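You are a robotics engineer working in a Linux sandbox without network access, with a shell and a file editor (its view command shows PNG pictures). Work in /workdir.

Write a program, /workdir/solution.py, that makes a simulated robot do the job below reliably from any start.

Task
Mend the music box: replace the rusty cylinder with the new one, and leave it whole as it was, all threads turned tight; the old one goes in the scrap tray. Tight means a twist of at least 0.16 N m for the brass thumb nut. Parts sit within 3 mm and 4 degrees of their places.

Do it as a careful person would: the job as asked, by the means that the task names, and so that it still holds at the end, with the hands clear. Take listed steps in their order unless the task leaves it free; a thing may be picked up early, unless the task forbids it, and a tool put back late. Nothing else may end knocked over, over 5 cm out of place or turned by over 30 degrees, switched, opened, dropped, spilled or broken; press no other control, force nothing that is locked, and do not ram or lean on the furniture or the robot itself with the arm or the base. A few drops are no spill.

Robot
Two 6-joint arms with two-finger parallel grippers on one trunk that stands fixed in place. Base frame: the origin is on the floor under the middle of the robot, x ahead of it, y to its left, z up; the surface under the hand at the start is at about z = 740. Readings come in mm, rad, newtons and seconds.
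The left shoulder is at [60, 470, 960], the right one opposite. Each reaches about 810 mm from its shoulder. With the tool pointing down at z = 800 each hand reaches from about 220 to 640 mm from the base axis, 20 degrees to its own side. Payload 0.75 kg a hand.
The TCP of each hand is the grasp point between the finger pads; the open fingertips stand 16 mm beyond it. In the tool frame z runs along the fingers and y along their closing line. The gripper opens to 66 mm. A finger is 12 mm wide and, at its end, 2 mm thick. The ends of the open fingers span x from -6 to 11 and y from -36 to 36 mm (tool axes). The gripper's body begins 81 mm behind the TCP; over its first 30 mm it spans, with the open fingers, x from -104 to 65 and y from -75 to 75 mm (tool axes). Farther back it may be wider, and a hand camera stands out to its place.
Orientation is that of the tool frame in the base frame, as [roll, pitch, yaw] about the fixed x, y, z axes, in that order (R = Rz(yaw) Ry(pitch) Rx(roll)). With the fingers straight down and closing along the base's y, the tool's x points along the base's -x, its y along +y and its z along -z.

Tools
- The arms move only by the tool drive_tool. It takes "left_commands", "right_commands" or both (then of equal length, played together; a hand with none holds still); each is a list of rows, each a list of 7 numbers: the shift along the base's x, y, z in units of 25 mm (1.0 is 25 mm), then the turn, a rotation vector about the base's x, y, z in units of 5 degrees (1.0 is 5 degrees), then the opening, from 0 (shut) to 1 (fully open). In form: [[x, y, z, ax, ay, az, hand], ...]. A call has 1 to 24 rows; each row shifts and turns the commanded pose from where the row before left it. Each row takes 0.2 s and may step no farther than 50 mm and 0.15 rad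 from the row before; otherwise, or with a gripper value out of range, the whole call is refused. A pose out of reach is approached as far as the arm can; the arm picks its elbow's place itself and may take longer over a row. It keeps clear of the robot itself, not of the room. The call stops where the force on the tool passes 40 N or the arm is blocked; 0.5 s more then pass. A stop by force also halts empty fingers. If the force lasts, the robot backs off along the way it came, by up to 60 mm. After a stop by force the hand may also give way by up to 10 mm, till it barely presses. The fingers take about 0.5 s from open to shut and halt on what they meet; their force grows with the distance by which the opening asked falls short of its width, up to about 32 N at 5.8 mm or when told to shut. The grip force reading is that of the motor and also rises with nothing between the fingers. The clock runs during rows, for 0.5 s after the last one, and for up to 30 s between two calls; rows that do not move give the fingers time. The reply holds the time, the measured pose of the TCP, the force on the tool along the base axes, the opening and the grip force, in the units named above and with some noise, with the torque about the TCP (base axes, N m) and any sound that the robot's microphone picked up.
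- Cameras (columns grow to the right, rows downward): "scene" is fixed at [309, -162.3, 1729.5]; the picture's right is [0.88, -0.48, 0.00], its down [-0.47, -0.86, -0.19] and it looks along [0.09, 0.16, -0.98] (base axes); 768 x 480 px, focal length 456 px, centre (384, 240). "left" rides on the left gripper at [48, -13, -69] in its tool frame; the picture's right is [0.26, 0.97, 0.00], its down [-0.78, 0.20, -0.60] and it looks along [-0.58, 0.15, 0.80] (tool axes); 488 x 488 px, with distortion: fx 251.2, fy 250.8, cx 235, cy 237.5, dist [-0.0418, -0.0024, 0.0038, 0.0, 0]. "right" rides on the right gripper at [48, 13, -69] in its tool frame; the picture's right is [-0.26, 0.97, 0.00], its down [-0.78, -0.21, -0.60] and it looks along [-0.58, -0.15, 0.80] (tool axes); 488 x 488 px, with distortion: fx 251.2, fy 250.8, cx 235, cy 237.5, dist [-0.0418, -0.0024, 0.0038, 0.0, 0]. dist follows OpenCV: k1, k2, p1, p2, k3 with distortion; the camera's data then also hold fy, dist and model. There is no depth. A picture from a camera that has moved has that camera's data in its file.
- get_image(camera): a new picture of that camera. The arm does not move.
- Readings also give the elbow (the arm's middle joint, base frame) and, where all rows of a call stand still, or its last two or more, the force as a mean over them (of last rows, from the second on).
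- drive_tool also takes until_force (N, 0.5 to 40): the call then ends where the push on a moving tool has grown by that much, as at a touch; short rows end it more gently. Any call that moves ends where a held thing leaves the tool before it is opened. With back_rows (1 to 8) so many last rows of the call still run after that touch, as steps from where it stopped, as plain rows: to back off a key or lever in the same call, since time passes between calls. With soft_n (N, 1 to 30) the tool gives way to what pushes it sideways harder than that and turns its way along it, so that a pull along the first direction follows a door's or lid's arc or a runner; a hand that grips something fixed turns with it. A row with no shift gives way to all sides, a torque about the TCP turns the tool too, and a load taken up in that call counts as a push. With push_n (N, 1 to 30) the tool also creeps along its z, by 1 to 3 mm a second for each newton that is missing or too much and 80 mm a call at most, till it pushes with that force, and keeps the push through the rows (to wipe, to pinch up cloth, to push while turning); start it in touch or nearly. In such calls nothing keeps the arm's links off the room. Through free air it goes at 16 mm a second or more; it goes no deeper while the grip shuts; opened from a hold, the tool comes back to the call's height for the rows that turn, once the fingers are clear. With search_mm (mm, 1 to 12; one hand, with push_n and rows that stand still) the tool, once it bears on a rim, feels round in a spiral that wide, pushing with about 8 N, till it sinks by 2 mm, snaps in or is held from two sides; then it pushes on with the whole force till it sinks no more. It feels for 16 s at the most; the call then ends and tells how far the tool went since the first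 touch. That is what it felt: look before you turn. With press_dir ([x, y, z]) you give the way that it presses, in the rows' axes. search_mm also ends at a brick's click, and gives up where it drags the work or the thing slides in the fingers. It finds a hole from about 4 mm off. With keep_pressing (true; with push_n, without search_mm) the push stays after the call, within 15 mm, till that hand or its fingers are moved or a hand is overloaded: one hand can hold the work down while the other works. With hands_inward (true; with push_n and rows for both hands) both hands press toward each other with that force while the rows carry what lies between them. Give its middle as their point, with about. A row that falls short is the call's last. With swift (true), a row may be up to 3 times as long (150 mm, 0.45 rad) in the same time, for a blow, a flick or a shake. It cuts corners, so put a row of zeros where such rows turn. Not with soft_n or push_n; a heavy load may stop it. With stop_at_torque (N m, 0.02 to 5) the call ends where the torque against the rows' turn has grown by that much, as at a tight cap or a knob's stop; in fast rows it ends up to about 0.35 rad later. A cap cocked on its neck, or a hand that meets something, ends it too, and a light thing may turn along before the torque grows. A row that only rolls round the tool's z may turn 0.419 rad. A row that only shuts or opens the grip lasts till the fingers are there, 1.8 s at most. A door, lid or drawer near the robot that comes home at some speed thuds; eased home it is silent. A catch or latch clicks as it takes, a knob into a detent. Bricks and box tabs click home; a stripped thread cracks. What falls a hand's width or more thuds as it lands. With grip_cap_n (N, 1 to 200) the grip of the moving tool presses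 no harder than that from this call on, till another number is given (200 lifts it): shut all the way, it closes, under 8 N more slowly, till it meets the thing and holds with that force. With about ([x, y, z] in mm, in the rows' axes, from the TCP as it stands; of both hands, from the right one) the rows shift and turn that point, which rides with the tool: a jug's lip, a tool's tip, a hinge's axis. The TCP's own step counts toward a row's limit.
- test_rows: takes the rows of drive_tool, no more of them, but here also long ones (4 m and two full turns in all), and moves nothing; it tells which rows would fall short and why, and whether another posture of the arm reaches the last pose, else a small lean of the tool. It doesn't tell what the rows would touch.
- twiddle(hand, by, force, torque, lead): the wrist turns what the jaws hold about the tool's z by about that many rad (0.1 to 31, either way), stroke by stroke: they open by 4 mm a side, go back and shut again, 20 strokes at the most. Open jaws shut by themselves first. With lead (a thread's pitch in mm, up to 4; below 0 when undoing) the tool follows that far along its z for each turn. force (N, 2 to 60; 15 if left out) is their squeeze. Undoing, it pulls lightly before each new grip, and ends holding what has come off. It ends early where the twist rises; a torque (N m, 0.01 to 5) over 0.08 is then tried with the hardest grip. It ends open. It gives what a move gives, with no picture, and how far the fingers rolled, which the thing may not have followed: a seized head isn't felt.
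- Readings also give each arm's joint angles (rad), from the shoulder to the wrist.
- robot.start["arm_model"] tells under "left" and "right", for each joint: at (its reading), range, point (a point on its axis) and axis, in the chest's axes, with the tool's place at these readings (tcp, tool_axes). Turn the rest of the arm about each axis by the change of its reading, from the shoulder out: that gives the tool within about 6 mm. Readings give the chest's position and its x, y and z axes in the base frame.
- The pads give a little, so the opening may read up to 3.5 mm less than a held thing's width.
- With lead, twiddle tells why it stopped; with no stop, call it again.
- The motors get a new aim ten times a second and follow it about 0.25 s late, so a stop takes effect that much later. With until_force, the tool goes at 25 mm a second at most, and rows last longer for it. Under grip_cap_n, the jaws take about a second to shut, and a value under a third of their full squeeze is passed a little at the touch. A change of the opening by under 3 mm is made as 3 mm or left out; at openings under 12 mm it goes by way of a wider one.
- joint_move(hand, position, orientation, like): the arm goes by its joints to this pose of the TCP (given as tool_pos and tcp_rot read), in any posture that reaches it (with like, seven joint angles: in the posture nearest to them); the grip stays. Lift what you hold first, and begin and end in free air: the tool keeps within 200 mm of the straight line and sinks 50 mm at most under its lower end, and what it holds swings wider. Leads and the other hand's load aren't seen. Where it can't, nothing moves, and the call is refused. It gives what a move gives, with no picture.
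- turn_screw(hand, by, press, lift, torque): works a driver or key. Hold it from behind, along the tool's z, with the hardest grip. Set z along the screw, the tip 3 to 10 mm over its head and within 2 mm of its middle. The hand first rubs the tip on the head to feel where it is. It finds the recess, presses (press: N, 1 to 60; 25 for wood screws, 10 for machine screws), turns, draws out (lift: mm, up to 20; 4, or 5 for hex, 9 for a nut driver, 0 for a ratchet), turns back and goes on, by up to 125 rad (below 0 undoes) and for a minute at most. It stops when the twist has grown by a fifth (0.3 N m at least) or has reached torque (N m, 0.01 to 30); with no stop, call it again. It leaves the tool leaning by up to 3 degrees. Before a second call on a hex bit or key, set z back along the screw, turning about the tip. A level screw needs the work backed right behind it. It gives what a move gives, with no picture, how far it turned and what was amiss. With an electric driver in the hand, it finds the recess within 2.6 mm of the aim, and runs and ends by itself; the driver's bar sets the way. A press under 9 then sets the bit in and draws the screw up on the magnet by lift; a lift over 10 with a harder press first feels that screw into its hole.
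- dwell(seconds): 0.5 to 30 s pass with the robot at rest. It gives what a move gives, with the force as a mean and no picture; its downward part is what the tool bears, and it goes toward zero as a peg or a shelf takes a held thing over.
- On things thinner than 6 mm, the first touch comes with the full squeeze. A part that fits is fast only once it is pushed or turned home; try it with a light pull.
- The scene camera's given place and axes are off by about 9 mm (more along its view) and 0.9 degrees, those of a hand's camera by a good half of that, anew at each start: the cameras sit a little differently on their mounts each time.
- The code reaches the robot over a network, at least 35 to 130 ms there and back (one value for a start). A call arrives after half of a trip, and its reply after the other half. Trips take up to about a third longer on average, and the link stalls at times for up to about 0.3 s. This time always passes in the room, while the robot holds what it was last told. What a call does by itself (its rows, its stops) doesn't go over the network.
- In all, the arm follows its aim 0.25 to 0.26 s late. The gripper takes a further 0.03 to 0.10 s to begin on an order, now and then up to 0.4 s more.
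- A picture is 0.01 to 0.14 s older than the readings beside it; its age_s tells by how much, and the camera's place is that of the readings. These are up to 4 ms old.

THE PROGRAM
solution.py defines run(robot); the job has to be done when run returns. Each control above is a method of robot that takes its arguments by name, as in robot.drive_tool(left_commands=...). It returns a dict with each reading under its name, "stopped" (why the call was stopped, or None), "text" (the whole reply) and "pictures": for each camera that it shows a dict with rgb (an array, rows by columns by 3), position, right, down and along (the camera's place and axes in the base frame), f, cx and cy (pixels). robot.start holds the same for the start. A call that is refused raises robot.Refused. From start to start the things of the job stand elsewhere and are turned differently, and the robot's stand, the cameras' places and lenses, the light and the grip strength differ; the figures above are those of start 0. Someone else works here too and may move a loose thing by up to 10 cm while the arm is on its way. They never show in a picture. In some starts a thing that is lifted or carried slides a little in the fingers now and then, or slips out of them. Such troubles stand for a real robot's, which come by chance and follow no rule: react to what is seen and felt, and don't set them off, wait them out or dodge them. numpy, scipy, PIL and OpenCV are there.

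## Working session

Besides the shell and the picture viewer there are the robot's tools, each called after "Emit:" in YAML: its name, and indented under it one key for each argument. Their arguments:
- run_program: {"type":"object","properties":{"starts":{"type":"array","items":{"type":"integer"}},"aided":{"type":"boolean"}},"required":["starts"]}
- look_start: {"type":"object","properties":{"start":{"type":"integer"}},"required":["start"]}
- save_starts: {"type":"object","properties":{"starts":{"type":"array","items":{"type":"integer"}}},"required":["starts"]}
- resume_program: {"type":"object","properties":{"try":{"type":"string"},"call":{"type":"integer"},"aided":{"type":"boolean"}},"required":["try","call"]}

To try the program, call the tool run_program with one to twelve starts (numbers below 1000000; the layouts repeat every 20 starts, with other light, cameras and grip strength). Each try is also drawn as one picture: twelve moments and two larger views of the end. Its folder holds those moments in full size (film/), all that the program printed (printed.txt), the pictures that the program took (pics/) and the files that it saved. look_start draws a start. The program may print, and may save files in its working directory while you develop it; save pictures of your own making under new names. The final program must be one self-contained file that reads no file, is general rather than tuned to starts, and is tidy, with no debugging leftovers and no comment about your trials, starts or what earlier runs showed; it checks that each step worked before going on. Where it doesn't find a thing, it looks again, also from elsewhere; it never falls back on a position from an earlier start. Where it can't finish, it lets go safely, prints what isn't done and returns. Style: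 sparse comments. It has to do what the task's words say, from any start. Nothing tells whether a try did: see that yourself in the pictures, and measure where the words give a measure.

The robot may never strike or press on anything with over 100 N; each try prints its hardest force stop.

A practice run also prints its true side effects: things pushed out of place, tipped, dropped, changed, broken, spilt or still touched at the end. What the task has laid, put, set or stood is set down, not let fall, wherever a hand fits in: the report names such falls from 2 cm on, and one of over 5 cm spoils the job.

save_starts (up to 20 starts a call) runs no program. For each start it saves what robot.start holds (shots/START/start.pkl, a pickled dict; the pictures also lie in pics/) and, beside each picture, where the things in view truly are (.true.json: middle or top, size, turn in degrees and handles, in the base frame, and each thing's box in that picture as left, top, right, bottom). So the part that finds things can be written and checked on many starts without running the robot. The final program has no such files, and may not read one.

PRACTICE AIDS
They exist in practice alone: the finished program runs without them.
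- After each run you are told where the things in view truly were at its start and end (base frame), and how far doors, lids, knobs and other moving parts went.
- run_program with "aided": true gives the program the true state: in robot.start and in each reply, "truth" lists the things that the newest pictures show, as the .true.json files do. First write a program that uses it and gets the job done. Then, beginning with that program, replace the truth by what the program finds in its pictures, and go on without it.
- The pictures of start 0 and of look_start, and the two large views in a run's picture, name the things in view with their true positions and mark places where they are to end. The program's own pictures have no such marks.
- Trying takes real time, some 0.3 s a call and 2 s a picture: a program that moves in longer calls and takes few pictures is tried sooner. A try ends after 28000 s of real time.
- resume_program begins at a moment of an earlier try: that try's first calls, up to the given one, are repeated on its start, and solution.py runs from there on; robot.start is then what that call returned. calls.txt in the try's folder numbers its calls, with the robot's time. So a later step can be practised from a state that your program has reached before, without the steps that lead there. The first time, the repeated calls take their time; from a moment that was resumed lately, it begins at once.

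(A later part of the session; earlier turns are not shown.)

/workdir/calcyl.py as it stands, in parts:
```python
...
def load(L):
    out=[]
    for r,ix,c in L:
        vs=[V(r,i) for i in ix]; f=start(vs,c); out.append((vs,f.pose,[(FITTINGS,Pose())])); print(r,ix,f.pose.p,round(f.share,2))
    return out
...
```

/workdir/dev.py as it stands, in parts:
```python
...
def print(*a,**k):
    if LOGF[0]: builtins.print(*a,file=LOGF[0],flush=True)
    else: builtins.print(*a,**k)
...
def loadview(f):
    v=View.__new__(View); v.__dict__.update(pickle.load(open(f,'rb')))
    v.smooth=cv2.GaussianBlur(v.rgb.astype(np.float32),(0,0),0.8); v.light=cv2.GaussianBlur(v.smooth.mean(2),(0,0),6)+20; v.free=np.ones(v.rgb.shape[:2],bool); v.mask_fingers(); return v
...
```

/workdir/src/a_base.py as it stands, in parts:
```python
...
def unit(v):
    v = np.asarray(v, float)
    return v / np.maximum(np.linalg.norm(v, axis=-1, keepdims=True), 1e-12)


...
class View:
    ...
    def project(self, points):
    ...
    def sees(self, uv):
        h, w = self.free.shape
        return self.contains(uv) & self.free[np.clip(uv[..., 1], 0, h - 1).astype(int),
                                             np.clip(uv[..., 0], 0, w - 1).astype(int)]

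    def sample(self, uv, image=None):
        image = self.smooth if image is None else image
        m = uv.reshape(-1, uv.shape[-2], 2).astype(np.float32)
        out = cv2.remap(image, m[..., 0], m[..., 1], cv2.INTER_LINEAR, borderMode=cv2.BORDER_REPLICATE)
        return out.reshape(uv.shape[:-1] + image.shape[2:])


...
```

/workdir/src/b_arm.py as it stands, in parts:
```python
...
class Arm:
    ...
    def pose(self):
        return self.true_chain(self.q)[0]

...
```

Emit:
run_program:
  starts: [220,221,222,223,224,225,226,227,228,229,230,231]
  aided: true

```text
start 220: the program ran to its end; ended at 887 s after 568 calls; force stops 0; side effects: none; picture: runs/038_start220/film.png
truly, at the start (base frame, mm): walnut music box case middle [416.0, 78.0, 788.0], turned -99.0 degrees; new cylinder middle [311.0, -214.0, 767.0], turned -90.0 degrees; steel bridge middle [429.0, 86.0, 830.0], turned -99.0 degrees; glazed cover middle [417.0, 88.0, 832.0], turned -99.0 degrees; brass thumb nut middle [442.0, 167.0, 836.0], turned -99.0 degrees; brass thumb nut middle [416.0, 5.0, 836.0], turned -99.0 degrees; rusty cylinder middle [429.0, 86.0, 815.0], turned -99.0 degrees; scrap tray top [476.0, -235.0, 750.0], turned -90.0 degrees; blue craft board middle [389.0, 26.0, 755.0], turned -90.0 degrees; scrap tray middle [476.0, -235.0, 759.0], turned -90.0 degrees; music box leaflet middle [746.0, 138.0, 873.0], turned -74.0 degrees
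truly, at the end (base frame, mm): walnut music box case middle [388.0, 176.0, 788.0], turned -99.0 degrees; new cylinder middle [311.0, -214.0, 767.0], turned -90.0 degrees; steel bridge middle [382.0, 360.0, 758.0], turned -8.0 degrees; glazed cover middle [408.0, 551.0, 787.0], turned -168.0 degrees; brass thumb nut middle [418.0, 409.0, 759.0], turned 139.0 degrees; brass thumb nut middle [287.0, 288.0, 759.0], turned 151.0 degrees; rusty cylinder middle [452.0, -233.0, 765.0], turned 87.0 degrees; scrap tray top [476.0, -234.0, 750.0], turned -90.0 degrees; scrap tray middle [476.0, -234.0, 759.0], turned -90.0 degrees; blue craft board middle [389.0, 27.0, 755.0], turned -90.0 degrees; keepsake box middle [595.0, -550.0, 764.0], turned -90.0 degrees
! mishap in scrap Failed('the rusty cylinder does not lie in the tray') call 464
! mishap in scrap Failed('the rusty cylinder is not to be found') call 483
! mishap in scrap Failed('the rusty cylinder is not to be found') call 501
! mishap in scrap Failed('the rusty cylinder is not to be found') call 525
! mishap in scrap Failed('the rusty cylinder is not to be found') call 549
! mishap in scrap Failed('the rusty cylinder is not to be found') call 567
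FAILED in scrap Failed('the rusty cylinder is not to be found') call 567

start 221: the program ran to its end; ended at 1256 s after 1015 calls; force stops 0; side effects: none; picture: runs/038_start221/film.png
truly, at the start (base frame, mm): walnut music box case middle [409.0, 54.0, 788.0], turned -76.0 degrees; new cylinder middle [342.0, -181.0, 760.0], turned 147.0 degrees; steel bridge middle [418.0, 67.0, 830.0], turned -76.0 degrees; glazed cover middle [407.0, 65.0, 832.0], turned -76.0 degrees; brass thumb nut middle [399.0, 147.0, 836.0], turned -76.0 degrees; brass thumb nut middle [438.0, -12.0, 836.0], turned -76.0 degrees; rusty cylinder middle [418.0, 67.0, 815.0], turned -76.0 degrees; scrap tray top [483.0, -210.0, 750.0], turned -92.0 degrees; scrap tray middle [483.0, -210.0, 759.0], turned -92.0 degrees; blue craft board middle [407.0, 55.0, 755.0], turned -92.0 degrees
truly, at the end (base frame, mm): walnut music box case middle [410.0, 56.0, 788.0], turned -76.0 degrees; new cylinder middle [418.0, 69.0, 815.0], turned -76.0 degrees; steel bridge middle [418.0, 69.0, 830.0], turned -77.0 degrees; glazed cover middle [407.0, 66.0, 832.0], turned -76.0 degrees; brass thumb nut middle [400.0, 148.0, 836.0], turned -14.0 degrees; brass thumb nut middle [438.0, -11.0, 836.0], turned -12.0 degrees; rusty cylinder middle [490.0, -209.0, 765.0], turned -93.0 degrees; scrap tray top [483.0, -209.0, 750.0], turned -92.0 degrees; scrap tray middle [483.0, -209.0, 759.0], turned -92.0 degrees; blue craft board middle [407.0, 55.0, 755.0], turned -92.0 degrees
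done 1015 1256.3 cpu 57 MB 183

start 222: the program ran to its end; ended at 1457 s after 1137 calls; force stops 0; side effects: none; picture: runs/038_start222/film.png
truly, at the start (base frame, mm): walnut music box case middle [450.0, 34.0, 788.0], turned -86.0 degrees; new cylinder middle [313.0, -199.0, 760.0], turned 167.0 degrees; steel bridge middle [462.0, 46.0, 830.0], turned -86.0 degrees; glazed cover middle [450.0, 45.0, 832.0], turned -86.0 degrees; brass thumb nut middle [456.0, 127.0, 836.0], turned -86.0 degrees; brass thumb nut middle [467.0, -36.0, 836.0], turned -86.0 degrees; rusty cylinder middle [462.0, 46.0, 815.0], turned -86.0 degrees; scrap tray top [444.0, -223.0, 750.0], turned -90.0 degrees; scrap tray middle [444.0, -223.0, 759.0], turned -90.0 degrees; blue craft board middle [362.0, 39.0, 755.0], turned -90.0 degrees; music box leaflet middle [667.0, -32.0, 873.0], turned -89.0 degrees
truly, at the end (base frame, mm): walnut music box case middle [452.0, 35.0, 788.0], turned -87.0 degrees; new cylinder middle [463.0, 45.0, 815.0], turned -87.0 degrees; steel bridge middle [463.0, 47.0, 830.0], turned -87.0 degrees; glazed cover middle [451.0, 45.0, 832.0], turned -87.0 degrees; brass thumb nut middle [458.0, 128.0, 836.0], turned -12.0 degrees; brass thumb nut middle [468.0, -36.0, 836.0], turned -22.0 degrees; rusty cylinder middle [444.0, -222.0, 765.0], turned 89.0 degrees; scrap tray top [445.0, -223.0, 750.0], turned -90.0 degrees; scrap tray middle [445.0, -223.0, 759.0], turned -90.0 degrees; blue craft board middle [362.0, 39.0, 755.0], turned -90.0 degrees; keepsake box middle [545.0, -550.0, 764.0], turned -90.0 degrees
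! mishap in cover Failed('the cover has slipped from the fingers') call 1082
done 1137 1457.1 cpu 63 MB 187

start 223: the program ran to its end; ended at 1277 s after 973 calls; force stops 0; side effects: none; picture: runs/038_start223/film.png
truly, at the start (base frame, mm): walnut music box case middle [434.0, 101.0, 788.0], turned -52.0 degrees; new cylinder middle [332.0, -156.0, 767.0], turned -89.0 degrees; steel bridge middle [437.0, 117.0, 830.0], turned -52.0 degrees; glazed cover middle [428.0, 109.0, 832.0], turned -52.0 degrees; brass thumb nut middle [386.0, 181.0, 836.0], turned -52.0 degrees; brass thumb nut middle [488.0, 52.0, 836.0], turned -52.0 degrees; rusty cylinder middle [437.0, 117.0, 815.0], turned -52.0 degrees; scrap tray top [498.0, -174.0, 750.0], turned -89.0 degrees; scrap tray middle [498.0, -174.0, 759.0], turned -89.0 degrees; blue craft board middle [407.0, 85.0, 755.0], turned -89.0 degrees
truly, at the end (base frame, mm): walnut music box case middle [437.0, 102.0, 788.0], turned -52.0 degrees; new cylinder middle [439.0, 117.0, 815.0], turned -52.0 degrees; steel bridge middle [440.0, 116.0, 830.0], turned -52.0 degrees; glazed cover middle [431.0, 110.0, 832.0], turned -52.0 degrees; brass thumb nut middle [389.0, 182.0, 836.0], turned -20.0 degrees; brass thumb nut middle [490.0, 52.0, 836.0], turned -37.0 degrees; rusty cylinder middle [497.0, -174.0, 765.0], turned -88.0 degrees; scrap tray top [498.0, -174.0, 750.0], turned -89.0 degrees; scrap tray middle [498.0, -174.0, 759.0], turned -89.0 degrees; blue craft board middle [406.0, 86.0, 755.0], turned -89.0 degrees; keepsake box middle [595.0, -500.0, 764.0], turned -90.0 degrees
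done 973 1276.5 cpu 54 MB 186

start 224: the program ran to its end; ended at 1092 s after 861 calls; force stops 0; side effects: none; picture: runs/038_start224/film.png
truly, at the start (base frame, mm): walnut music box case middle [446.0, 239.0, 788.0], turned -47.0 degrees; new cylinder middle [345.0, -46.0, 760.0], turned 13.0 degrees; steel bridge middle [447.0, 255.0, 830.0], turned -47.0 degrees; glazed cover middle [438.0, 246.0, 832.0], turned -47.0 degrees; brass thumb nut middle [392.0, 315.0, 836.0], turned -47.0 degrees; brass thumb nut middle [503.0, 194.0, 836.0], turned -47.0 degrees; rusty cylinder middle [447.0, 255.0, 815.0], turned -47.0 degrees; scrap tray top [480.0, -95.0, 750.0], turned -91.0 degrees; blue craft board middle [401.0, 169.0, 755.0], turned -91.0 degrees; scrap tray middle [480.0, -95.0, 759.0], turned -91.0 degrees
truly, at the end (base frame, mm): walnut music box case middle [437.0, 239.0, 788.0], turned -46.0 degrees; new cylinder middle [439.0, 254.0, 815.0], turned -46.0 degrees; steel bridge middle [438.0, 255.0, 830.0], turned -46.0 degrees; glazed cover middle [429.0, 247.0, 832.0], turned -46.0 degrees; brass thumb nut middle [381.0, 314.0, 836.0], turned 10.0 degrees; brass thumb nut middle [495.0, 196.0, 836.0], turned -7.0 degrees; rusty cylinder middle [478.0, -92.0, 765.0], turned -91.0 degrees; scrap tray top [480.0, -95.0, 750.0], turned -91.0 degrees; blue craft board middle [402.0, 169.0, 755.0], turned -91.0 degrees; scrap tray middle [480.0, -95.0, 759.0], turned -91.0 degrees; keepsake box middle [595.0, -450.0, 764.0], turned -90.0 degrees
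done 861 1091.5 cpu 45 MB 183

start 225: the program ran to its end; ended at 1162 s after 889 calls; force stops 0; side effects: none; picture: runs/038_start225/film.png
truly, at the start (base frame, mm): walnut music box case middle [395.0, 128.0, 788.0], turned -85.0 degrees; new cylinder middle [319.0, -145.0, 760.0], turned 133.0 degrees; steel bridge middle [406.0, 139.0, 830.0], turned -85.0 degrees; glazed cover middle [394.0, 138.0, 832.0], turned -85.0 degrees; brass thumb nut middle [400.0, 221.0, 836.0], turned -85.0 degrees; brass thumb nut middle [413.0, 58.0, 836.0], turned -85.0 degrees; rusty cylinder middle [406.0, 139.0, 815.0], turned -85.0 degrees; scrap tray top [449.0, -162.0, 750.0], turned -88.0 degrees; blue craft board middle [353.0, 96.0, 755.0], turned -88.0 degrees; scrap tray middle [449.0, -162.0, 759.0], turned -88.0 degrees; music box leaflet middle [692.0, 96.0, 873.0], turned -86.0 degrees
truly, at the end (base frame, mm): walnut music box case middle [398.0, 128.0, 788.0], turned -86.0 degrees; new cylinder middle [409.0, 139.0, 815.0], turned -86.0 degrees; steel bridge middle [408.0, 140.0, 830.0], turned -86.0 degrees; glazed cover middle [396.0, 139.0, 832.0], turned -86.0 degrees; brass thumb nut middle [403.0, 221.0, 836.0], turned -6.0 degrees; brass thumb nut middle [415.0, 58.0, 836.0], turned -51.0 degrees; rusty cylinder middle [450.0, -162.0, 765.0], turned 92.0 degrees; scrap tray top [450.0, -162.0, 750.0], turned -88.0 degrees; scrap tray middle [450.0, -162.0, 759.0], turned -88.0 degrees; blue craft board middle [354.0, 96.0, 755.0], turned -88.0 degrees; keepsake box middle [545.0, -500.0, 764.0], turned -90.0 degrees
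done 889 1161.6 cpu 46 MB 187

start 226: the program ran to its end; ended at 1144 s after 951 calls; force stops 0; side effects: none; picture: runs/038_start226/film.png
truly, at the start (base frame, mm): walnut music box case middle [451.0, 112.0, 788.0], turned -45.0 degrees; new cylinder middle [348.0, -296.0, 760.0], turned -22.0 degrees; steel bridge middle [453.0, 128.0, 830.0], turned -45.0 degrees; glazed cover middle [444.0, 120.0, 832.0], turned -45.0 degrees; brass thumb nut middle [395.0, 187.0, 836.0], turned -45.0 degrees; brass thumb nut middle [510.0, 70.0, 836.0], turned -45.0 degrees; rusty cylinder middle [453.0, 128.0, 815.0], turned -45.0 degrees; scrap tray top [488.0, -310.0, 750.0], turned -91.0 degrees; blue craft board middle [410.0, -46.0, 755.0], turned -91.0 degrees; scrap tray middle [488.0, -310.0, 759.0], turned -91.0 degrees
truly, at the end (base frame, mm): walnut music box case middle [453.0, 113.0, 788.0], turned -46.0 degrees; new cylinder middle [454.0, 129.0, 815.0], turned -46.0 degrees; steel bridge middle [454.0, 129.0, 830.0], turned -46.0 degrees; glazed cover middle [446.0, 120.0, 832.0], turned -46.0 degrees; brass thumb nut middle [396.0, 188.0, 836.0], turned -104.0 degrees; brass thumb nut middle [511.0, 71.0, 836.0], turned -9.0 degrees; rusty cylinder middle [492.0, -308.0, 765.0], turned -92.0 degrees; scrap tray top [488.0, -310.0, 750.0], turned -91.0 degrees; scrap tray middle [488.0, -310.0, 759.0], turned -91.0 degrees; blue craft board middle [410.0, -46.0, 755.0], turned -91.0 degrees
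done 951 1144.3 cpu 50 MB 180

start 227: the program ran to its end; ended at 1246 s after 978 calls; force stops 0; side effects: none; picture: runs/038_start227/film.png
truly, at the start (base frame, mm): walnut music box case middle [425.0, 127.0, 788.0], turned -119.0 degrees; new cylinder middle [349.0, -260.0, 760.0], turned 134.0 degrees; steel bridge middle [440.0, 130.0, 830.0], turned -119.0 degrees; glazed cover middle [430.0, 136.0, 832.0], turned -119.0 degrees; brass thumb nut middle [480.0, 202.0, 836.0], turned -119.0 degrees; brass thumb nut middle [401.0, 58.0, 836.0], turned -119.0 degrees; rusty cylinder middle [440.0, 130.0, 815.0], turned -119.0 degrees; scrap tray top [491.0, -281.0, 750.0], turned -91.0 degrees; blue craft board middle [411.0, -17.0, 755.0], turned -91.0 degrees; scrap tray middle [491.0, -281.0, 759.0], turned -91.0 degrees; music box leaflet middle [740.0, 18.0, 873.0], turned -91.0 degrees
truly, at the end (base frame, mm): walnut music box case middle [428.0, 128.0, 788.0], turned -118.0 degrees; new cylinder middle [444.0, 133.0, 815.0], turned -119.0 degrees; steel bridge middle [443.0, 131.0, 830.0], turned -118.0 degrees; glazed cover middle [433.0, 137.0, 832.0], turned -118.0 degrees; brass thumb nut middle [482.0, 204.0, 836.0], turned 161.0 degrees; brass thumb nut middle [404.0, 60.0, 836.0], turned -44.0 degrees; rusty cylinder middle [492.0, -280.0, 765.0], turned -91.0 degrees; scrap tray top [492.0, -281.0, 750.0], turned -91.0 degrees; scrap tray middle [492.0, -281.0, 759.0], turned -91.0 degrees; blue craft board middle [412.0, -17.0, 755.0], turned -91.0 degrees
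! mishap in nut0 Failed('the thumb nut has slipped from the fingers') call 216
done 978 1246.3 cpu 58 MB 186

start 228: the program ran to its end; ended at 1156 s after 951 calls; force stops 0; side effects: none; picture: runs/038_start228/film.png
truly, at the start (base frame, mm): walnut music box case middle [445.0, 50.0, 788.0], turned -50.0 degrees; new cylinder middle [350.0, -207.0, 760.0], turned 157.0 degrees; steel bridge middle [447.0, 66.0, 830.0], turned -50.0 degrees; glazed cover middle [438.0, 58.0, 832.0], turned -50.0 degrees; brass thumb nut middle [394.0, 128.0, 836.0], turned -50.0 degrees; brass thumb nut middle [500.0, 3.0, 836.0], turned -50.0 degrees; rusty cylinder middle [447.0, 66.0, 815.0], turned -50.0 degrees; scrap tray top [499.0, -247.0, 750.0], turned -90.0 degrees; blue craft board middle [415.0, 15.0, 755.0], turned -90.0 degrees; scrap tray middle [499.0, -247.0, 759.0], turned -90.0 degrees
truly, at the end (base frame, mm): walnut music box case middle [445.0, 51.0, 788.0], turned -49.0 degrees; new cylinder middle [448.0, 66.0, 815.0], turned -49.0 degrees; steel bridge middle [447.0, 66.0, 830.0], turned -49.0 degrees; glazed cover middle [439.0, 58.0, 832.0], turned -49.0 degrees; brass thumb nut middle [394.0, 129.0, 836.0], turned -14.0 degrees; brass thumb nut middle [501.0, 5.0, 836.0], turned -12.0 degrees; rusty cylinder middle [499.0, -246.0, 765.0], turned -90.0 degrees; scrap tray top [499.0, -247.0, 750.0], turned -90.0 degrees; scrap tray middle [499.0, -247.0, 759.0], turned -90.0 degrees; blue craft board middle [415.0, 15.0, 755.0], turned -90.0 degrees
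! mishap in open Failed('the cover has slipped from the fingers') call 62
done 951 1155.7 cpu 57 MB 186

start 229: the program ran to its end; ended at 1230 s after 986 calls; force stops 0; side effects: none; picture: runs/038_start229/film.png
truly, at the start (base frame, mm): walnut music box case middle [452.0, 23.0, 788.0], turned -106.0 degrees; new cylinder middle [339.0, -237.0, 760.0], turned 46.0 degrees; steel bridge middle [467.0, 30.0, 830.0], turned -106.0 degrees; glazed cover middle [455.0, 33.0, 832.0], turned -106.0 degrees; brass thumb nut middle [490.0, 108.0, 836.0], turned -106.0 degrees; brass thumb nut middle [444.0, -49.0, 836.0], turned -106.0 degrees; rusty cylinder middle [467.0, 30.0, 815.0], turned -106.0 degrees; scrap tray top [478.0, -259.0, 750.0], turned -90.0 degrees; blue craft board middle [392.0, 3.0, 755.0], turned -90.0 degrees; scrap tray middle [478.0, -259.0, 759.0], turned -90.0 degrees; music box leaflet middle [712.0, -5.0, 873.0], turned -86.0 degrees
truly, at the end (base frame, mm): walnut music box case middle [451.0, 21.0, 788.0], turned -106.0 degrees; new cylinder middle [465.0, 27.0, 815.0], turned -106.0 degrees; steel bridge middle [465.0, 28.0, 830.0], turned -106.0 degrees; glazed cover middle [454.0, 30.0, 832.0], turned -106.0 degrees; brass thumb nut middle [488.0, 107.0, 836.0], turned 1.0 degrees; brass thumb nut middle [442.0, -51.0, 836.0], turned -74.0 degrees; rusty cylinder middle [494.0, -258.0, 765.0], turned -91.0 degrees; scrap tray top [479.0, -259.0, 750.0], turned -90.0 degrees; scrap tray middle [479.0, -259.0, 759.0], turned -90.0 degrees; blue craft board middle [393.0, 3.0, 755.0], turned -90.0 degrees
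done 986 1229.6 cpu 58 MB 186

start 230: the program ran to its end; ended at 1112 s after 863 calls; force stops 0; side effects: none; picture: runs/038_start230/film.png
truly, at the start (base frame, mm): walnut music box case middle [398.0, 159.0, 788.0], turned -90.0 degrees; new cylinder middle [356.0, -232.0, 760.0], turned -18.0 degrees; steel bridge middle [410.0, 170.0, 830.0], turned -90.0 degrees; glazed cover middle [398.0, 170.0, 832.0], turned -90.0 degrees; brass thumb nut middle [410.0, 252.0, 836.0], turned -90.0 degrees; brass thumb nut middle [410.0, 88.0, 836.0], turned -90.0 degrees; rusty cylinder middle [410.0, 170.0, 815.0], turned -90.0 degrees; scrap tray top [491.0, -241.0, 750.0], turned -91.0 degrees; blue craft board middle [411.0, 23.0, 755.0], turned -91.0 degrees; scrap tray middle [491.0, -241.0, 759.0], turned -91.0 degrees
truly, at the end (base frame, mm): walnut music box case middle [393.0, 162.0, 788.0], turned -90.0 degrees; new cylinder middle [405.0, 173.0, 815.0], turned -90.0 degrees; steel bridge middle [405.0, 172.0, 830.0], turned -90.0 degrees; glazed cover middle [392.0, 173.0, 832.0], turned -90.0 degrees; brass thumb nut middle [404.0, 254.0, 836.0], turned -121.0 degrees; brass thumb nut middle [405.0, 90.0, 836.0], turned -23.0 degrees; rusty cylinder middle [492.0, -239.0, 765.0], turned -91.0 degrees; scrap tray top [491.0, -240.0, 750.0], turned -91.0 degrees; scrap tray middle [491.0, -240.0, 759.0], turned -91.0 degrees; blue craft board middle [411.0, 23.0, 755.0], turned -91.0 degrees
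done 863 1112.3 cpu 44 MB 186

start 231: the program ran to its end; ended at 1273 s after 998 calls; force stops 0; side effects: none; picture: runs/038_start231/film.png
truly, at the start (base frame, mm): walnut music box case middle [422.0, 77.0, 788.0], turned -106.0 degrees; new cylinder middle [341.0, -237.0, 760.0], turned -83.0 degrees; steel bridge middle [436.0, 84.0, 830.0], turned -106.0 degrees; glazed cover middle [425.0, 87.0, 832.0], turned -106.0 degrees; brass thumb nut middle [458.0, 163.0, 836.0], turned -106.0 degrees; brass thumb nut middle [414.0, 5.0, 836.0], turned -106.0 degrees; rusty cylinder middle [436.0, 84.0, 815.0], turned -106.0 degrees; scrap tray top [472.0, -264.0, 750.0], turned -90.0 degrees; blue craft board middle [385.0, -3.0, 755.0], turned -90.0 degrees; scrap tray middle [472.0, -264.0, 759.0], turned -90.0 degrees
truly, at the end (base frame, mm): walnut music box case middle [425.0, 77.0, 788.0], turned -105.0 degrees; new cylinder middle [439.0, 84.0, 815.0], turned -105.0 degrees; steel bridge middle [440.0, 83.0, 830.0], turned -105.0 degrees; glazed cover middle [428.0, 86.0, 832.0], turned -105.0 degrees; brass thumb nut middle [460.0, 163.0, 836.0], turned -8.0 degrees; brass thumb nut middle [418.0, 5.0, 836.0], turned -56.0 degrees; rusty cylinder middle [472.0, -263.0, 765.0], turned -90.0 degrees; scrap tray top [472.0, -264.0, 750.0], turned -90.0 degrees; scrap tray middle [472.0, -264.0, 759.0], turned -90.0 degrees; blue craft board middle [385.0, -3.0, 755.0], turned -90.0 degrees
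done 998 1273.0 cpu 51 MB 187
```

```bash
cd /workdir; python3 digest.py 038_start220 038_start227 038_start222 038_start228| cut -c1-1500; awk '/checkpoint bridge /{f=1} /checkpoint mishap1/{f=0} f' runs/038_start220/log.txt | grep -E "fit|> put|!" | tail -22 | cut -c1-120; cat t8.py
```

```text
===== 038_start220
survey 42 FIND ex tray 0.66 0.65  FIND ex cylinder 0.52 0.47  FIND ex cover 0.54 0.47  case0.12/0.26 | open 75 R (v16 grid 0 0.00) | slid 124 R | nut0 234 R left-1.6 | nut1 355 R | bridge 387 R | mishap1 464 R [v68 rusty cy s4 0.50 -2 6 0 -0 0 -1] R [v74 rusty cy s4 0.14 1 0 0 -0 -0 -0] [v74 rusty cy s14 0.11 1 21 0 0 0 0] FIND ex cylinder 0.41 0.37 ! found rusty cylinder [ 16.3  161.83 814.3 ] tilt 32 ! mishap in scrap Failed('the rusty cylinder does not lie in the tray') call 464 | mishap2 483 R [v78 rusty cy s4 0.20 -1 1 0 0 -0 9] [v78 rusty cy s14 0.20 -2 4 0 0 0 11] FIND ! mishap in scrap Failed('the rusty cylinder is not to be found') call 483 | mishap3 501 R [v87 rusty cy s4 0.19 -3 2 0 0 0 6] [v87 rusty cy s14 0.20 -2 4 0 0 -0 11] FIND ! mishap in scrap Failed('the rusty cylinder is not to be found') call 501 | mishap4 525 R [v96 rusty cy s4 0.20 -2 1 0 -0 -0 7] [v96 rusty cy s14 0.20 -2 4 0 0 -0 11] FIND ! mishap in scrap Failed('the rusty cylinder is not to be found') call 525 | mishap5 549 R [v108 rusty cy s4 0.19 -1 1 0 0 0 8] [v108 rusty cy s14 0.23 -2 1 0 0 -0 11] FIND ! mishap in scrap Failed('the rusty cylinder is not to be found') call 549 | mishap6 567 R [v120 rusty cy s4 0.20 -2 1 0 0 -0 7] [v120 rusty cy s14 0.21 -2 4 0 0 0 11] FIND ! mishap in scrap Failed('the rusty cylinder is not to be found') call 567 | fail 567 FAILED in scrap Failed('the rusty cylinder is not to be found') call 567 | 
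===== 038_start227
survey 40 FIND ex tray 0.62 0.63  FIND ex cylinder 0.43 0.36  FIND ex cover 0.63 0.57  case0.11/0.32 | open 70 R | slid 118 R | mishap1 216 R left-1.7 STOP c216 in row 7 (left hand): the held thing left the tool; the commanded pos ! mishap in nut0 Failed('the thumb nut has slipped from the fingers') call 216 | nut0 260 FIND ex nut 0.66 0.60  R | nut1 368 R left1.8 | bridge 400 R | scrap 470 R R | new 552 R R off0.9/0.54 | bridge2 604 R left12.8 off0.3/0.55 | on0 746 R h6.2 h5.4 h4.4 h3.5 h2.8 h1.9 left-1.7 h0.9 h0.9 tw0.19 0.23 0.23 g32.8 | on1 890 R h5.8 h5.0 h4.0 h3.4 h2.6 left-2.3 h1.8 h0.9 h0.8 tw0.17 0.22 0.27 g33.5 | back 939 R | cover 977 R [v141 cover s2 0.61 -0 0 -5 0 0 1] off0.6/0.71 | end 978  | 
===== 038_start222
survey 38 FIND ex tray 0.60 0.59  FIND ex cylinder 0.46 0.40  FIND ex cover 0.63 0.56  case0.16/0.31 | open 69 R | slid 121 R | nut0 231 R | nut1 368 R left-1.7 [v55 thumb nu s2 0.48 -0 0 -4 0 0 0] | bridge 399 R | scrap 471 R [v66 rusty cy s4 0.54 2 8 0 -0 -0 1] R | new 566 R R FIND ex case 0.50 0.44  off0.6/0.50 | bridge2 606 R off0.7/0.57 | on0 759 R h5.9 h5.3 h4.4 h3.6 h2.8 h2.0 h1.2 h1.0 tw0.17 0.25 0.3 g33.0 | on1 1008 R [v112 thumb nu s2 0.36 -0 1 -8 0 0 0] [v112 thumb nu s8 0.36 -0 1 -8 0 0 0] left1.8 left1.6 left1.9 h6.0 h5.3 h4.2 h3.6 h2.9 h2.0 h1.2 h1.1 tw0.18 0.19 0.28 g33.0 | back 1065 R | mishap1 1082 R STOP c1082 in row 1 (left hand): the held thing left the tool; the commanded pos ! mishap in cover Failed('the cover has slipped from the fingers') call 1082 | cover 1136 FIND (v150 grid 0 0.00) ex cover 0.61 0.55  R off0.8/0.62 | end 1137  | 
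===== 038_start228
survey 40 FIND ex tray 0.63 0.68  FIND ex cylinder 0.46 0.39  FIND ex cover 0.61 0.54  case0.16/0.33 | mishap1 62 R STOP c61 in row 6 (left hand): the held thing left the tool; the commanded pos ! mishap in open Failed('the cover has slipped from the fingers') call 62 | open 104 FIND (v18 grid 0 0.00) ex cover 0.60 0.54  R | slid 151 R | nut0 246 R left2.0 | nut1 347 R left-3.8 left-4.0 left-3.8 | bridge 380 R | scrap 458 R R | new 543 R R off0.8/0.52 | bridge2 585 R off0.6/0.61 | on0 724 R left1.6 h5.9 h5.1 left-1.9 h4.3 h3.4 h2.5 h1.8 h0.8 h0.6 tw0.18 0.22 0.26 g31.5 | on1 860 R left-1.8 h6.0 left-3.4 h5.4 h4.6 h3.7 left-2.3 h2.8 h2.2 h1.0 left-2.5 h0.7 tw0.18 0.25 0.28 g32.4 | back 909 R | cover 950 R off0.9/0.70 | end 951  | 
   fit v76 rusty cy s5.0 share 0.32 n 569 d   0.1   1.1   0.0 |   0.0   0.0  -0.1
   fit v76 rusty cy s5.0 share 0.35 n 572 d  -1.6  -6.3   0.0 |   0.0   0.0   2.1
   fit v76 rusty cy s5.0 share 0.29 n 596 d  -0.3   7.5   0.0 |   0.0   0.0   2.1
   fit v76 rusty cy s5.0 share 0.29 n 497 d  -0.7  -4.0   0.0 |   0.0   0.0   0.3
   fit v76 rusty cy s5.0 share 0.31 n 581 d  -0.1  -2.6   0.0 |   0.0  -0.0  -2.5
   fit v76 rusty cy s5.0 share 0.32 n 564 d  -1.5  -4.7   0.0 |   0.0  -0.0  -0.3
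   fit v76 rusty cy s5.0 share 0.41 n 223 d   2.5  -6.2   0.0 |  -0.0  -0.0 -10.7
   fit v77 rusty cy s5.0 share 0.32 n 886 d  -2.1  -0.7   0.0 |   0.0   0.0   2.2
   fit v77 rusty cy s5.0 share 0.25 n 891 d  -2.0  -3.2   0.0 |   0.0  -0.0  -0.5
   fit v77 rusty cy s5.0 share 0.25 n 850 d  -1.4  -2.0   0.0 |   0.0  -0.0  -0.7
   fit v77 rusty cy s5.0 share 0.27 n 860 d  -1.7  -5.2   0.0 |   0.0   0.0   2.2
   fit v77 rusty cy s5.0 share 0.21 n 885 d  -0.5   4.6   0.0 |   0.0   0.0   2.3
   fit v77 rusty cy s5.0 share 0.17 n 830 d  -2.8   1.2   0.0 |   0.0   0.0   5.6
   fit v77 rusty cy s5.0 share 0.26 n 896 d  -2.2  -1.2   0.0 |   0.0  -0.0   2.2
   fit v77 rusty cy s5.0 share 0.30 n 881 d  -1.9  -0.1   0.0 |   0.0  -0.0  -0.4
   fit v77 rusty cy s5.0 share 0.41 n 223 d   2.5  -6.2   0.0 |  -0.0  -0.0 -10.7
   fit v77 rusty cy s6.0 share 0.44 n 231 d   0.5  -3.3   0.6 |  -2.8   1.1   1.9
   fit v77 rusty cy s3.0 share 0.44 n 238 d  -0.1  -1.3   0.5 |  -0.3   0.1  -0.2
! examine rusty cylinder 0.41 0.37 [ 16.3  161.83 814.3 ] tilt 32
! found rusty cylinder [ 16.3  161.83 814.3 ] tilt 32
   fit v77 scrap tr s4.0 share 0.74 n 113 d  -0.8  -0.4   0.0 |   0.0   0.0  -0.1
! mishap in scrap Failed('the rusty cylinder does not lie in the tray') call 464
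from calcyl import *
r=sys.argv[1]; ix=[int(a) for a in sys.argv[2:]]
ims=[]
for i in ix:
    im=(255*(V(r,i).rgb/255.)**.7).astype(np.uint8); im=cv2.resize(im,(400,400),interpolation=cv2.INTER_AREA); cv2.putText(im,str(i),(4,16),0,.6,(255,255,0),2); ims.append(im)
sheet(ims,4)
```

```bash
cd /workdir && awk '/checkpoint bridge /{f=1} /checkpoint mishap1/{f=0} f' runs/038_start220/log.txt | grep -E "fit v7[0-4]|> |!|look v7" | tail -42 | cut -c1-110; python3 t8.py 038_start220 72 73 74 75 76 77 70 71
```

```text
 > let_go l rusty cylinder [-109.8   -3.3  760. ]
 > pick r rusty cylinder   
 > reach_for r rusty cylinder  
 > travel r [-107.8    3.5  830.9]
 > travel l [ -87.2  316.6 1000. ]
  look v70 grid 3735 0.96 [-0.12 -0.2   0.33  0.08 -0.03  0.02]
   fit v70 rusty cy s2.0 share 0.48 n 328 d   0.0  -0.1   0.0 |  -0.0   0.0   0.0
 > creep r [-109.2    3.2  771. ]    
  look v71 grid 2844 0.89 [ 0.06 -0.25 -0.23 -0.06 -0.01 -0.01]
   fit v71 rusty cy s2.0 share 0.49 n 272 d   0.1   0.0   0.5 |  -0.0   0.2  -0.0
 > lift r 
 > travel r [  85.3 -247.1  846.1]
  look v72 grid 1899 0.99 [ 0.14 -0.34 -0.27 -0.02  0.    0.05]
   fit v72 scrap tr s4.0 share 0.84 n  56 d   0.1  -1.3   0.0 |   0.0   0.0   0.0
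 > put r rusty cylinder [  85.4 -250.8  765. ]
 > travel r [  85.4 -248.2  801.1]
  look v73 grid 1466 0.97 [ 0.05 -0.48  0.16 -0.   -0.01  0.02]
   fit v73 rusty cy s2.0 share 0.58 n 276 d  -0.0  -0.0  -0.2 |   0.0   0.0  -0.0
 > creep r [  85.4 -248.1  776.3]
 > let_go r rusty cylinder [  87.7 -251.6  765. ]
  look v74 grid 2209 0.98 [-0.32 -0.04 -0.14  0.02 -0.06  0.  ]
   fit v74 rusty cy s4.0 share 0.14 n 322 d   1.0   0.0   0.0 |  -0.0  -0.0  -0.1
   fit v74 rusty cy s14.0 share 0.11 n 332 d   1.2  21.0   0.0 |   0.0   0.0   0.2
 > find r rusty cylinder   
   fit v74 rusty cy s5.0 share 0.50 n 307 d  -1.0  -1.1   0.0 |   0.0   0.0   2.0
   fit v74 rusty cy s5.0 share 0.33 n 290 d  -0.9   0.8   0.0 |   0.0   0.0  -0.6
   fit v74 rusty cy s5.0 share 0.27 n 317 d  -0.2  -1.9   0.0 |   0.0   0.0   2.0
   fit v74 rusty cy s5.0 share 0.31 n 296 d  -2.4  -4.8   0.0 |   0.0   0.0  -0.9
   fit v74 rusty cy s5.0 share 0.32 n 300 d  -1.6   5.8   0.0 |  -0.0   0.0  -2.6
   fit v74 rusty cy s5.0 share 0.23 n 298 d  -1.3  -1.5   0.0 |  -0.0   0.0  -1.6
   fit v74 rusty cy s5.0 share 0.35 n 277 d  -1.2  -2.9   0.0 |   0.0   0.0   2.0
   fit v74 rusty cy s5.0 share 0.47 n 303 d  -1.0  -2.7   0.0 |   0.0   0.0  -0.6
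   fit v74 rusty cy s5.0 share 0.36 n 255 d   8.6 -14.4   0.0 |  -0.0   0.0  -2.5
 > travel r [  89.1 -249.3  849.4]
  look v75 grid 2344 0.97 [ 0.01 -0.36 -0.15  0.03  0.02 -0.05]
 > travel r [  75.5 -269.7  851. ]
  look v76 grid 1944 0.99 [-0.01 -0.2   0.16 -0.06  0.07 -0.02]
 > travel r [  38.3 -249.8  850.9]
  look v77 grid 2079 0.95 [ 0.29 -0.92 -0.27 -0.03 -0.11 -0.08]
! examine rusty cylinder 0.41 0.37 [ 16.3  161.83 814.3 ] tilt 32
! found rusty cylinder [ 16.3  161.83 814.3 ] tilt 32
! mishap in scrap Failed('the rusty cylinder does not lie in the tray') call 464
```

View /workdir/v/o1.png

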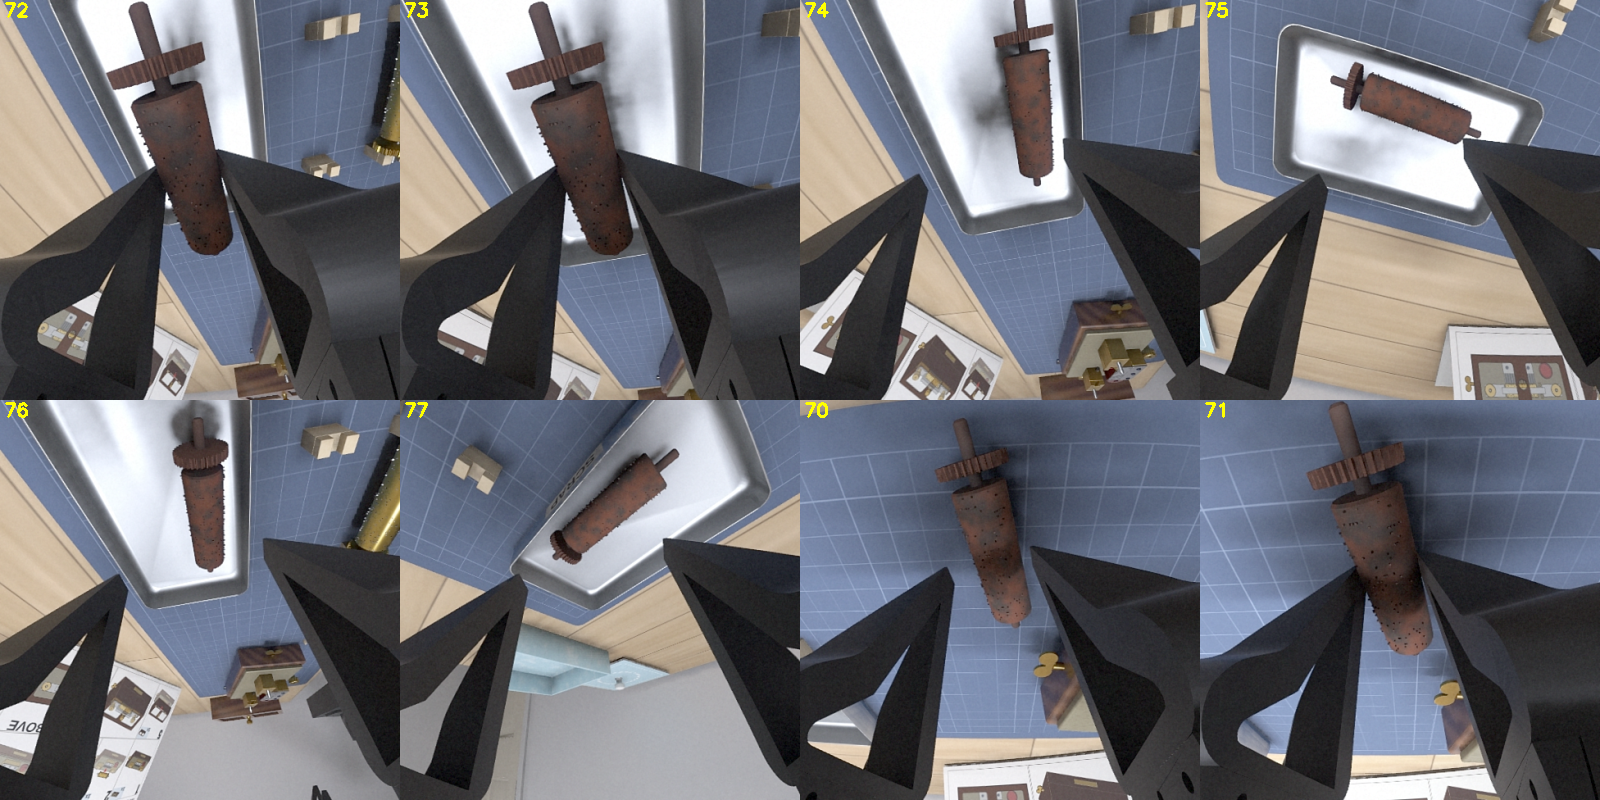

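```bash
cd /workdir && ls shots | head -3; f=$(ls shots/3/pics/*scene*true.json | head -1); python3 -c "
import json;t=json.load(open('$f'));print(str(t)[:420])"; cat > t25.py <<'E'
from dev import *
import glob
def tint(v,pose):
    P=pose(np.linspace((-28,0,0),(38,0,0),12)); side=unit(np.cross(pose.R[:,0],pose.p-v.pose.p))
    uv=v.project(np.vstack([P+k*side for k in (-8,-4,0,4,8)])); c=v.sample(uv)[v.sees(uv)]
    return np.median(c,0) if len(c)>15 else np.full(3,np.nan)
out={'old':[],'new':[]}
for d in sorted(glob.glob('runs/03[678]*')):
    try: n,nv,j=pickle.load(open(d+'/ck_survey.pkl','rb')); n2,nv2,j2=pickle.load(open(d+'/ck_scrap.pkl','rb'))
    except Exception as e: continue
    for i in range(nv):
        v=loadview(d+'/views/%03d.pkl'%i)
        if np.linalg.norm(v.pose.p-j.new.pose.p)<200: out['new'].append(tint(v,j.new.pose))
    out['old'].append(tint(loadview(d+'/views/%03d.pkl'%(nv2-1)),j2.old.pose))
for k,c in out.items():
    c=np.array(c); c=c[~np.isnan(c[:,0])]
    print(k,len(c),'G/R',np.percentile(c[:,1]/c[:,0],[0,10,50,90,100]),'(G-B)/(R-B)',np.percentile((c[:,1]-c[:,2])/(c[:,0]-c[:,2]),[0,10,50,90,100]),'R',np.percentile(c[:,0],[0,50,100]))
E
python3 t25.py
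```

```text
0
1
10
{'time_s': 0.0, 'things': [{'name': 'walnut music box case', 'centre': [434.0, 101.0, 788.0], 'size': [261.0, 120.0, 85.0], 'yaw': -52.0, 'tilt': 0, 'foot_top_z': [746.0, 831.0], 'box': [320, 295, 453, 333]}, {'name': 'new cylinder', 'centre': [332.0, -156.0, 767.0], 'size': [118.0, 31.0, 31.0], 'yaw': -89.0, 'tilt': 0, 'foot_top_z': [751.0, 783.0], 'box': [351, 336, 383, 370]}, {'name': 'steel bridge', 'centre': [43
old 24 G/R [0.6  0.61 0.64 0.69 0.76] (G-B)/(R-B) [0.02 0.08 0.24 0.27 0.3 ] R [40.72 61.54 76.16]Traceback (most recent call last):
  File "/workdir/t25.py", line 16, in <module>
    c=np.array(c); c=c[~np.isnan(c[:,0])]
                                 ~^^^^^
IndexError: too many indices for array: array is 1-dimensional, but 2 were indexed
```

```bash
cd /workdir && sed -i 's/j.new.pose.p)<200/j.new.pose.p)<260/' t25.py && python3 t25.py
```

```text
old 24 G/R [0.6  0.61 0.64 0.69 0.76] (G-B)/(R-B) [0.02 0.08 0.24 0.27 0.3 ] R [40.72 61.54 76.16]
new 95 G/R [0.72 0.74 0.78 0.84 0.89] (G-B)/(R-B) [0.61 0.63 0.66 0.73 0.79] R [ 74.05 125.1  168.14]
```

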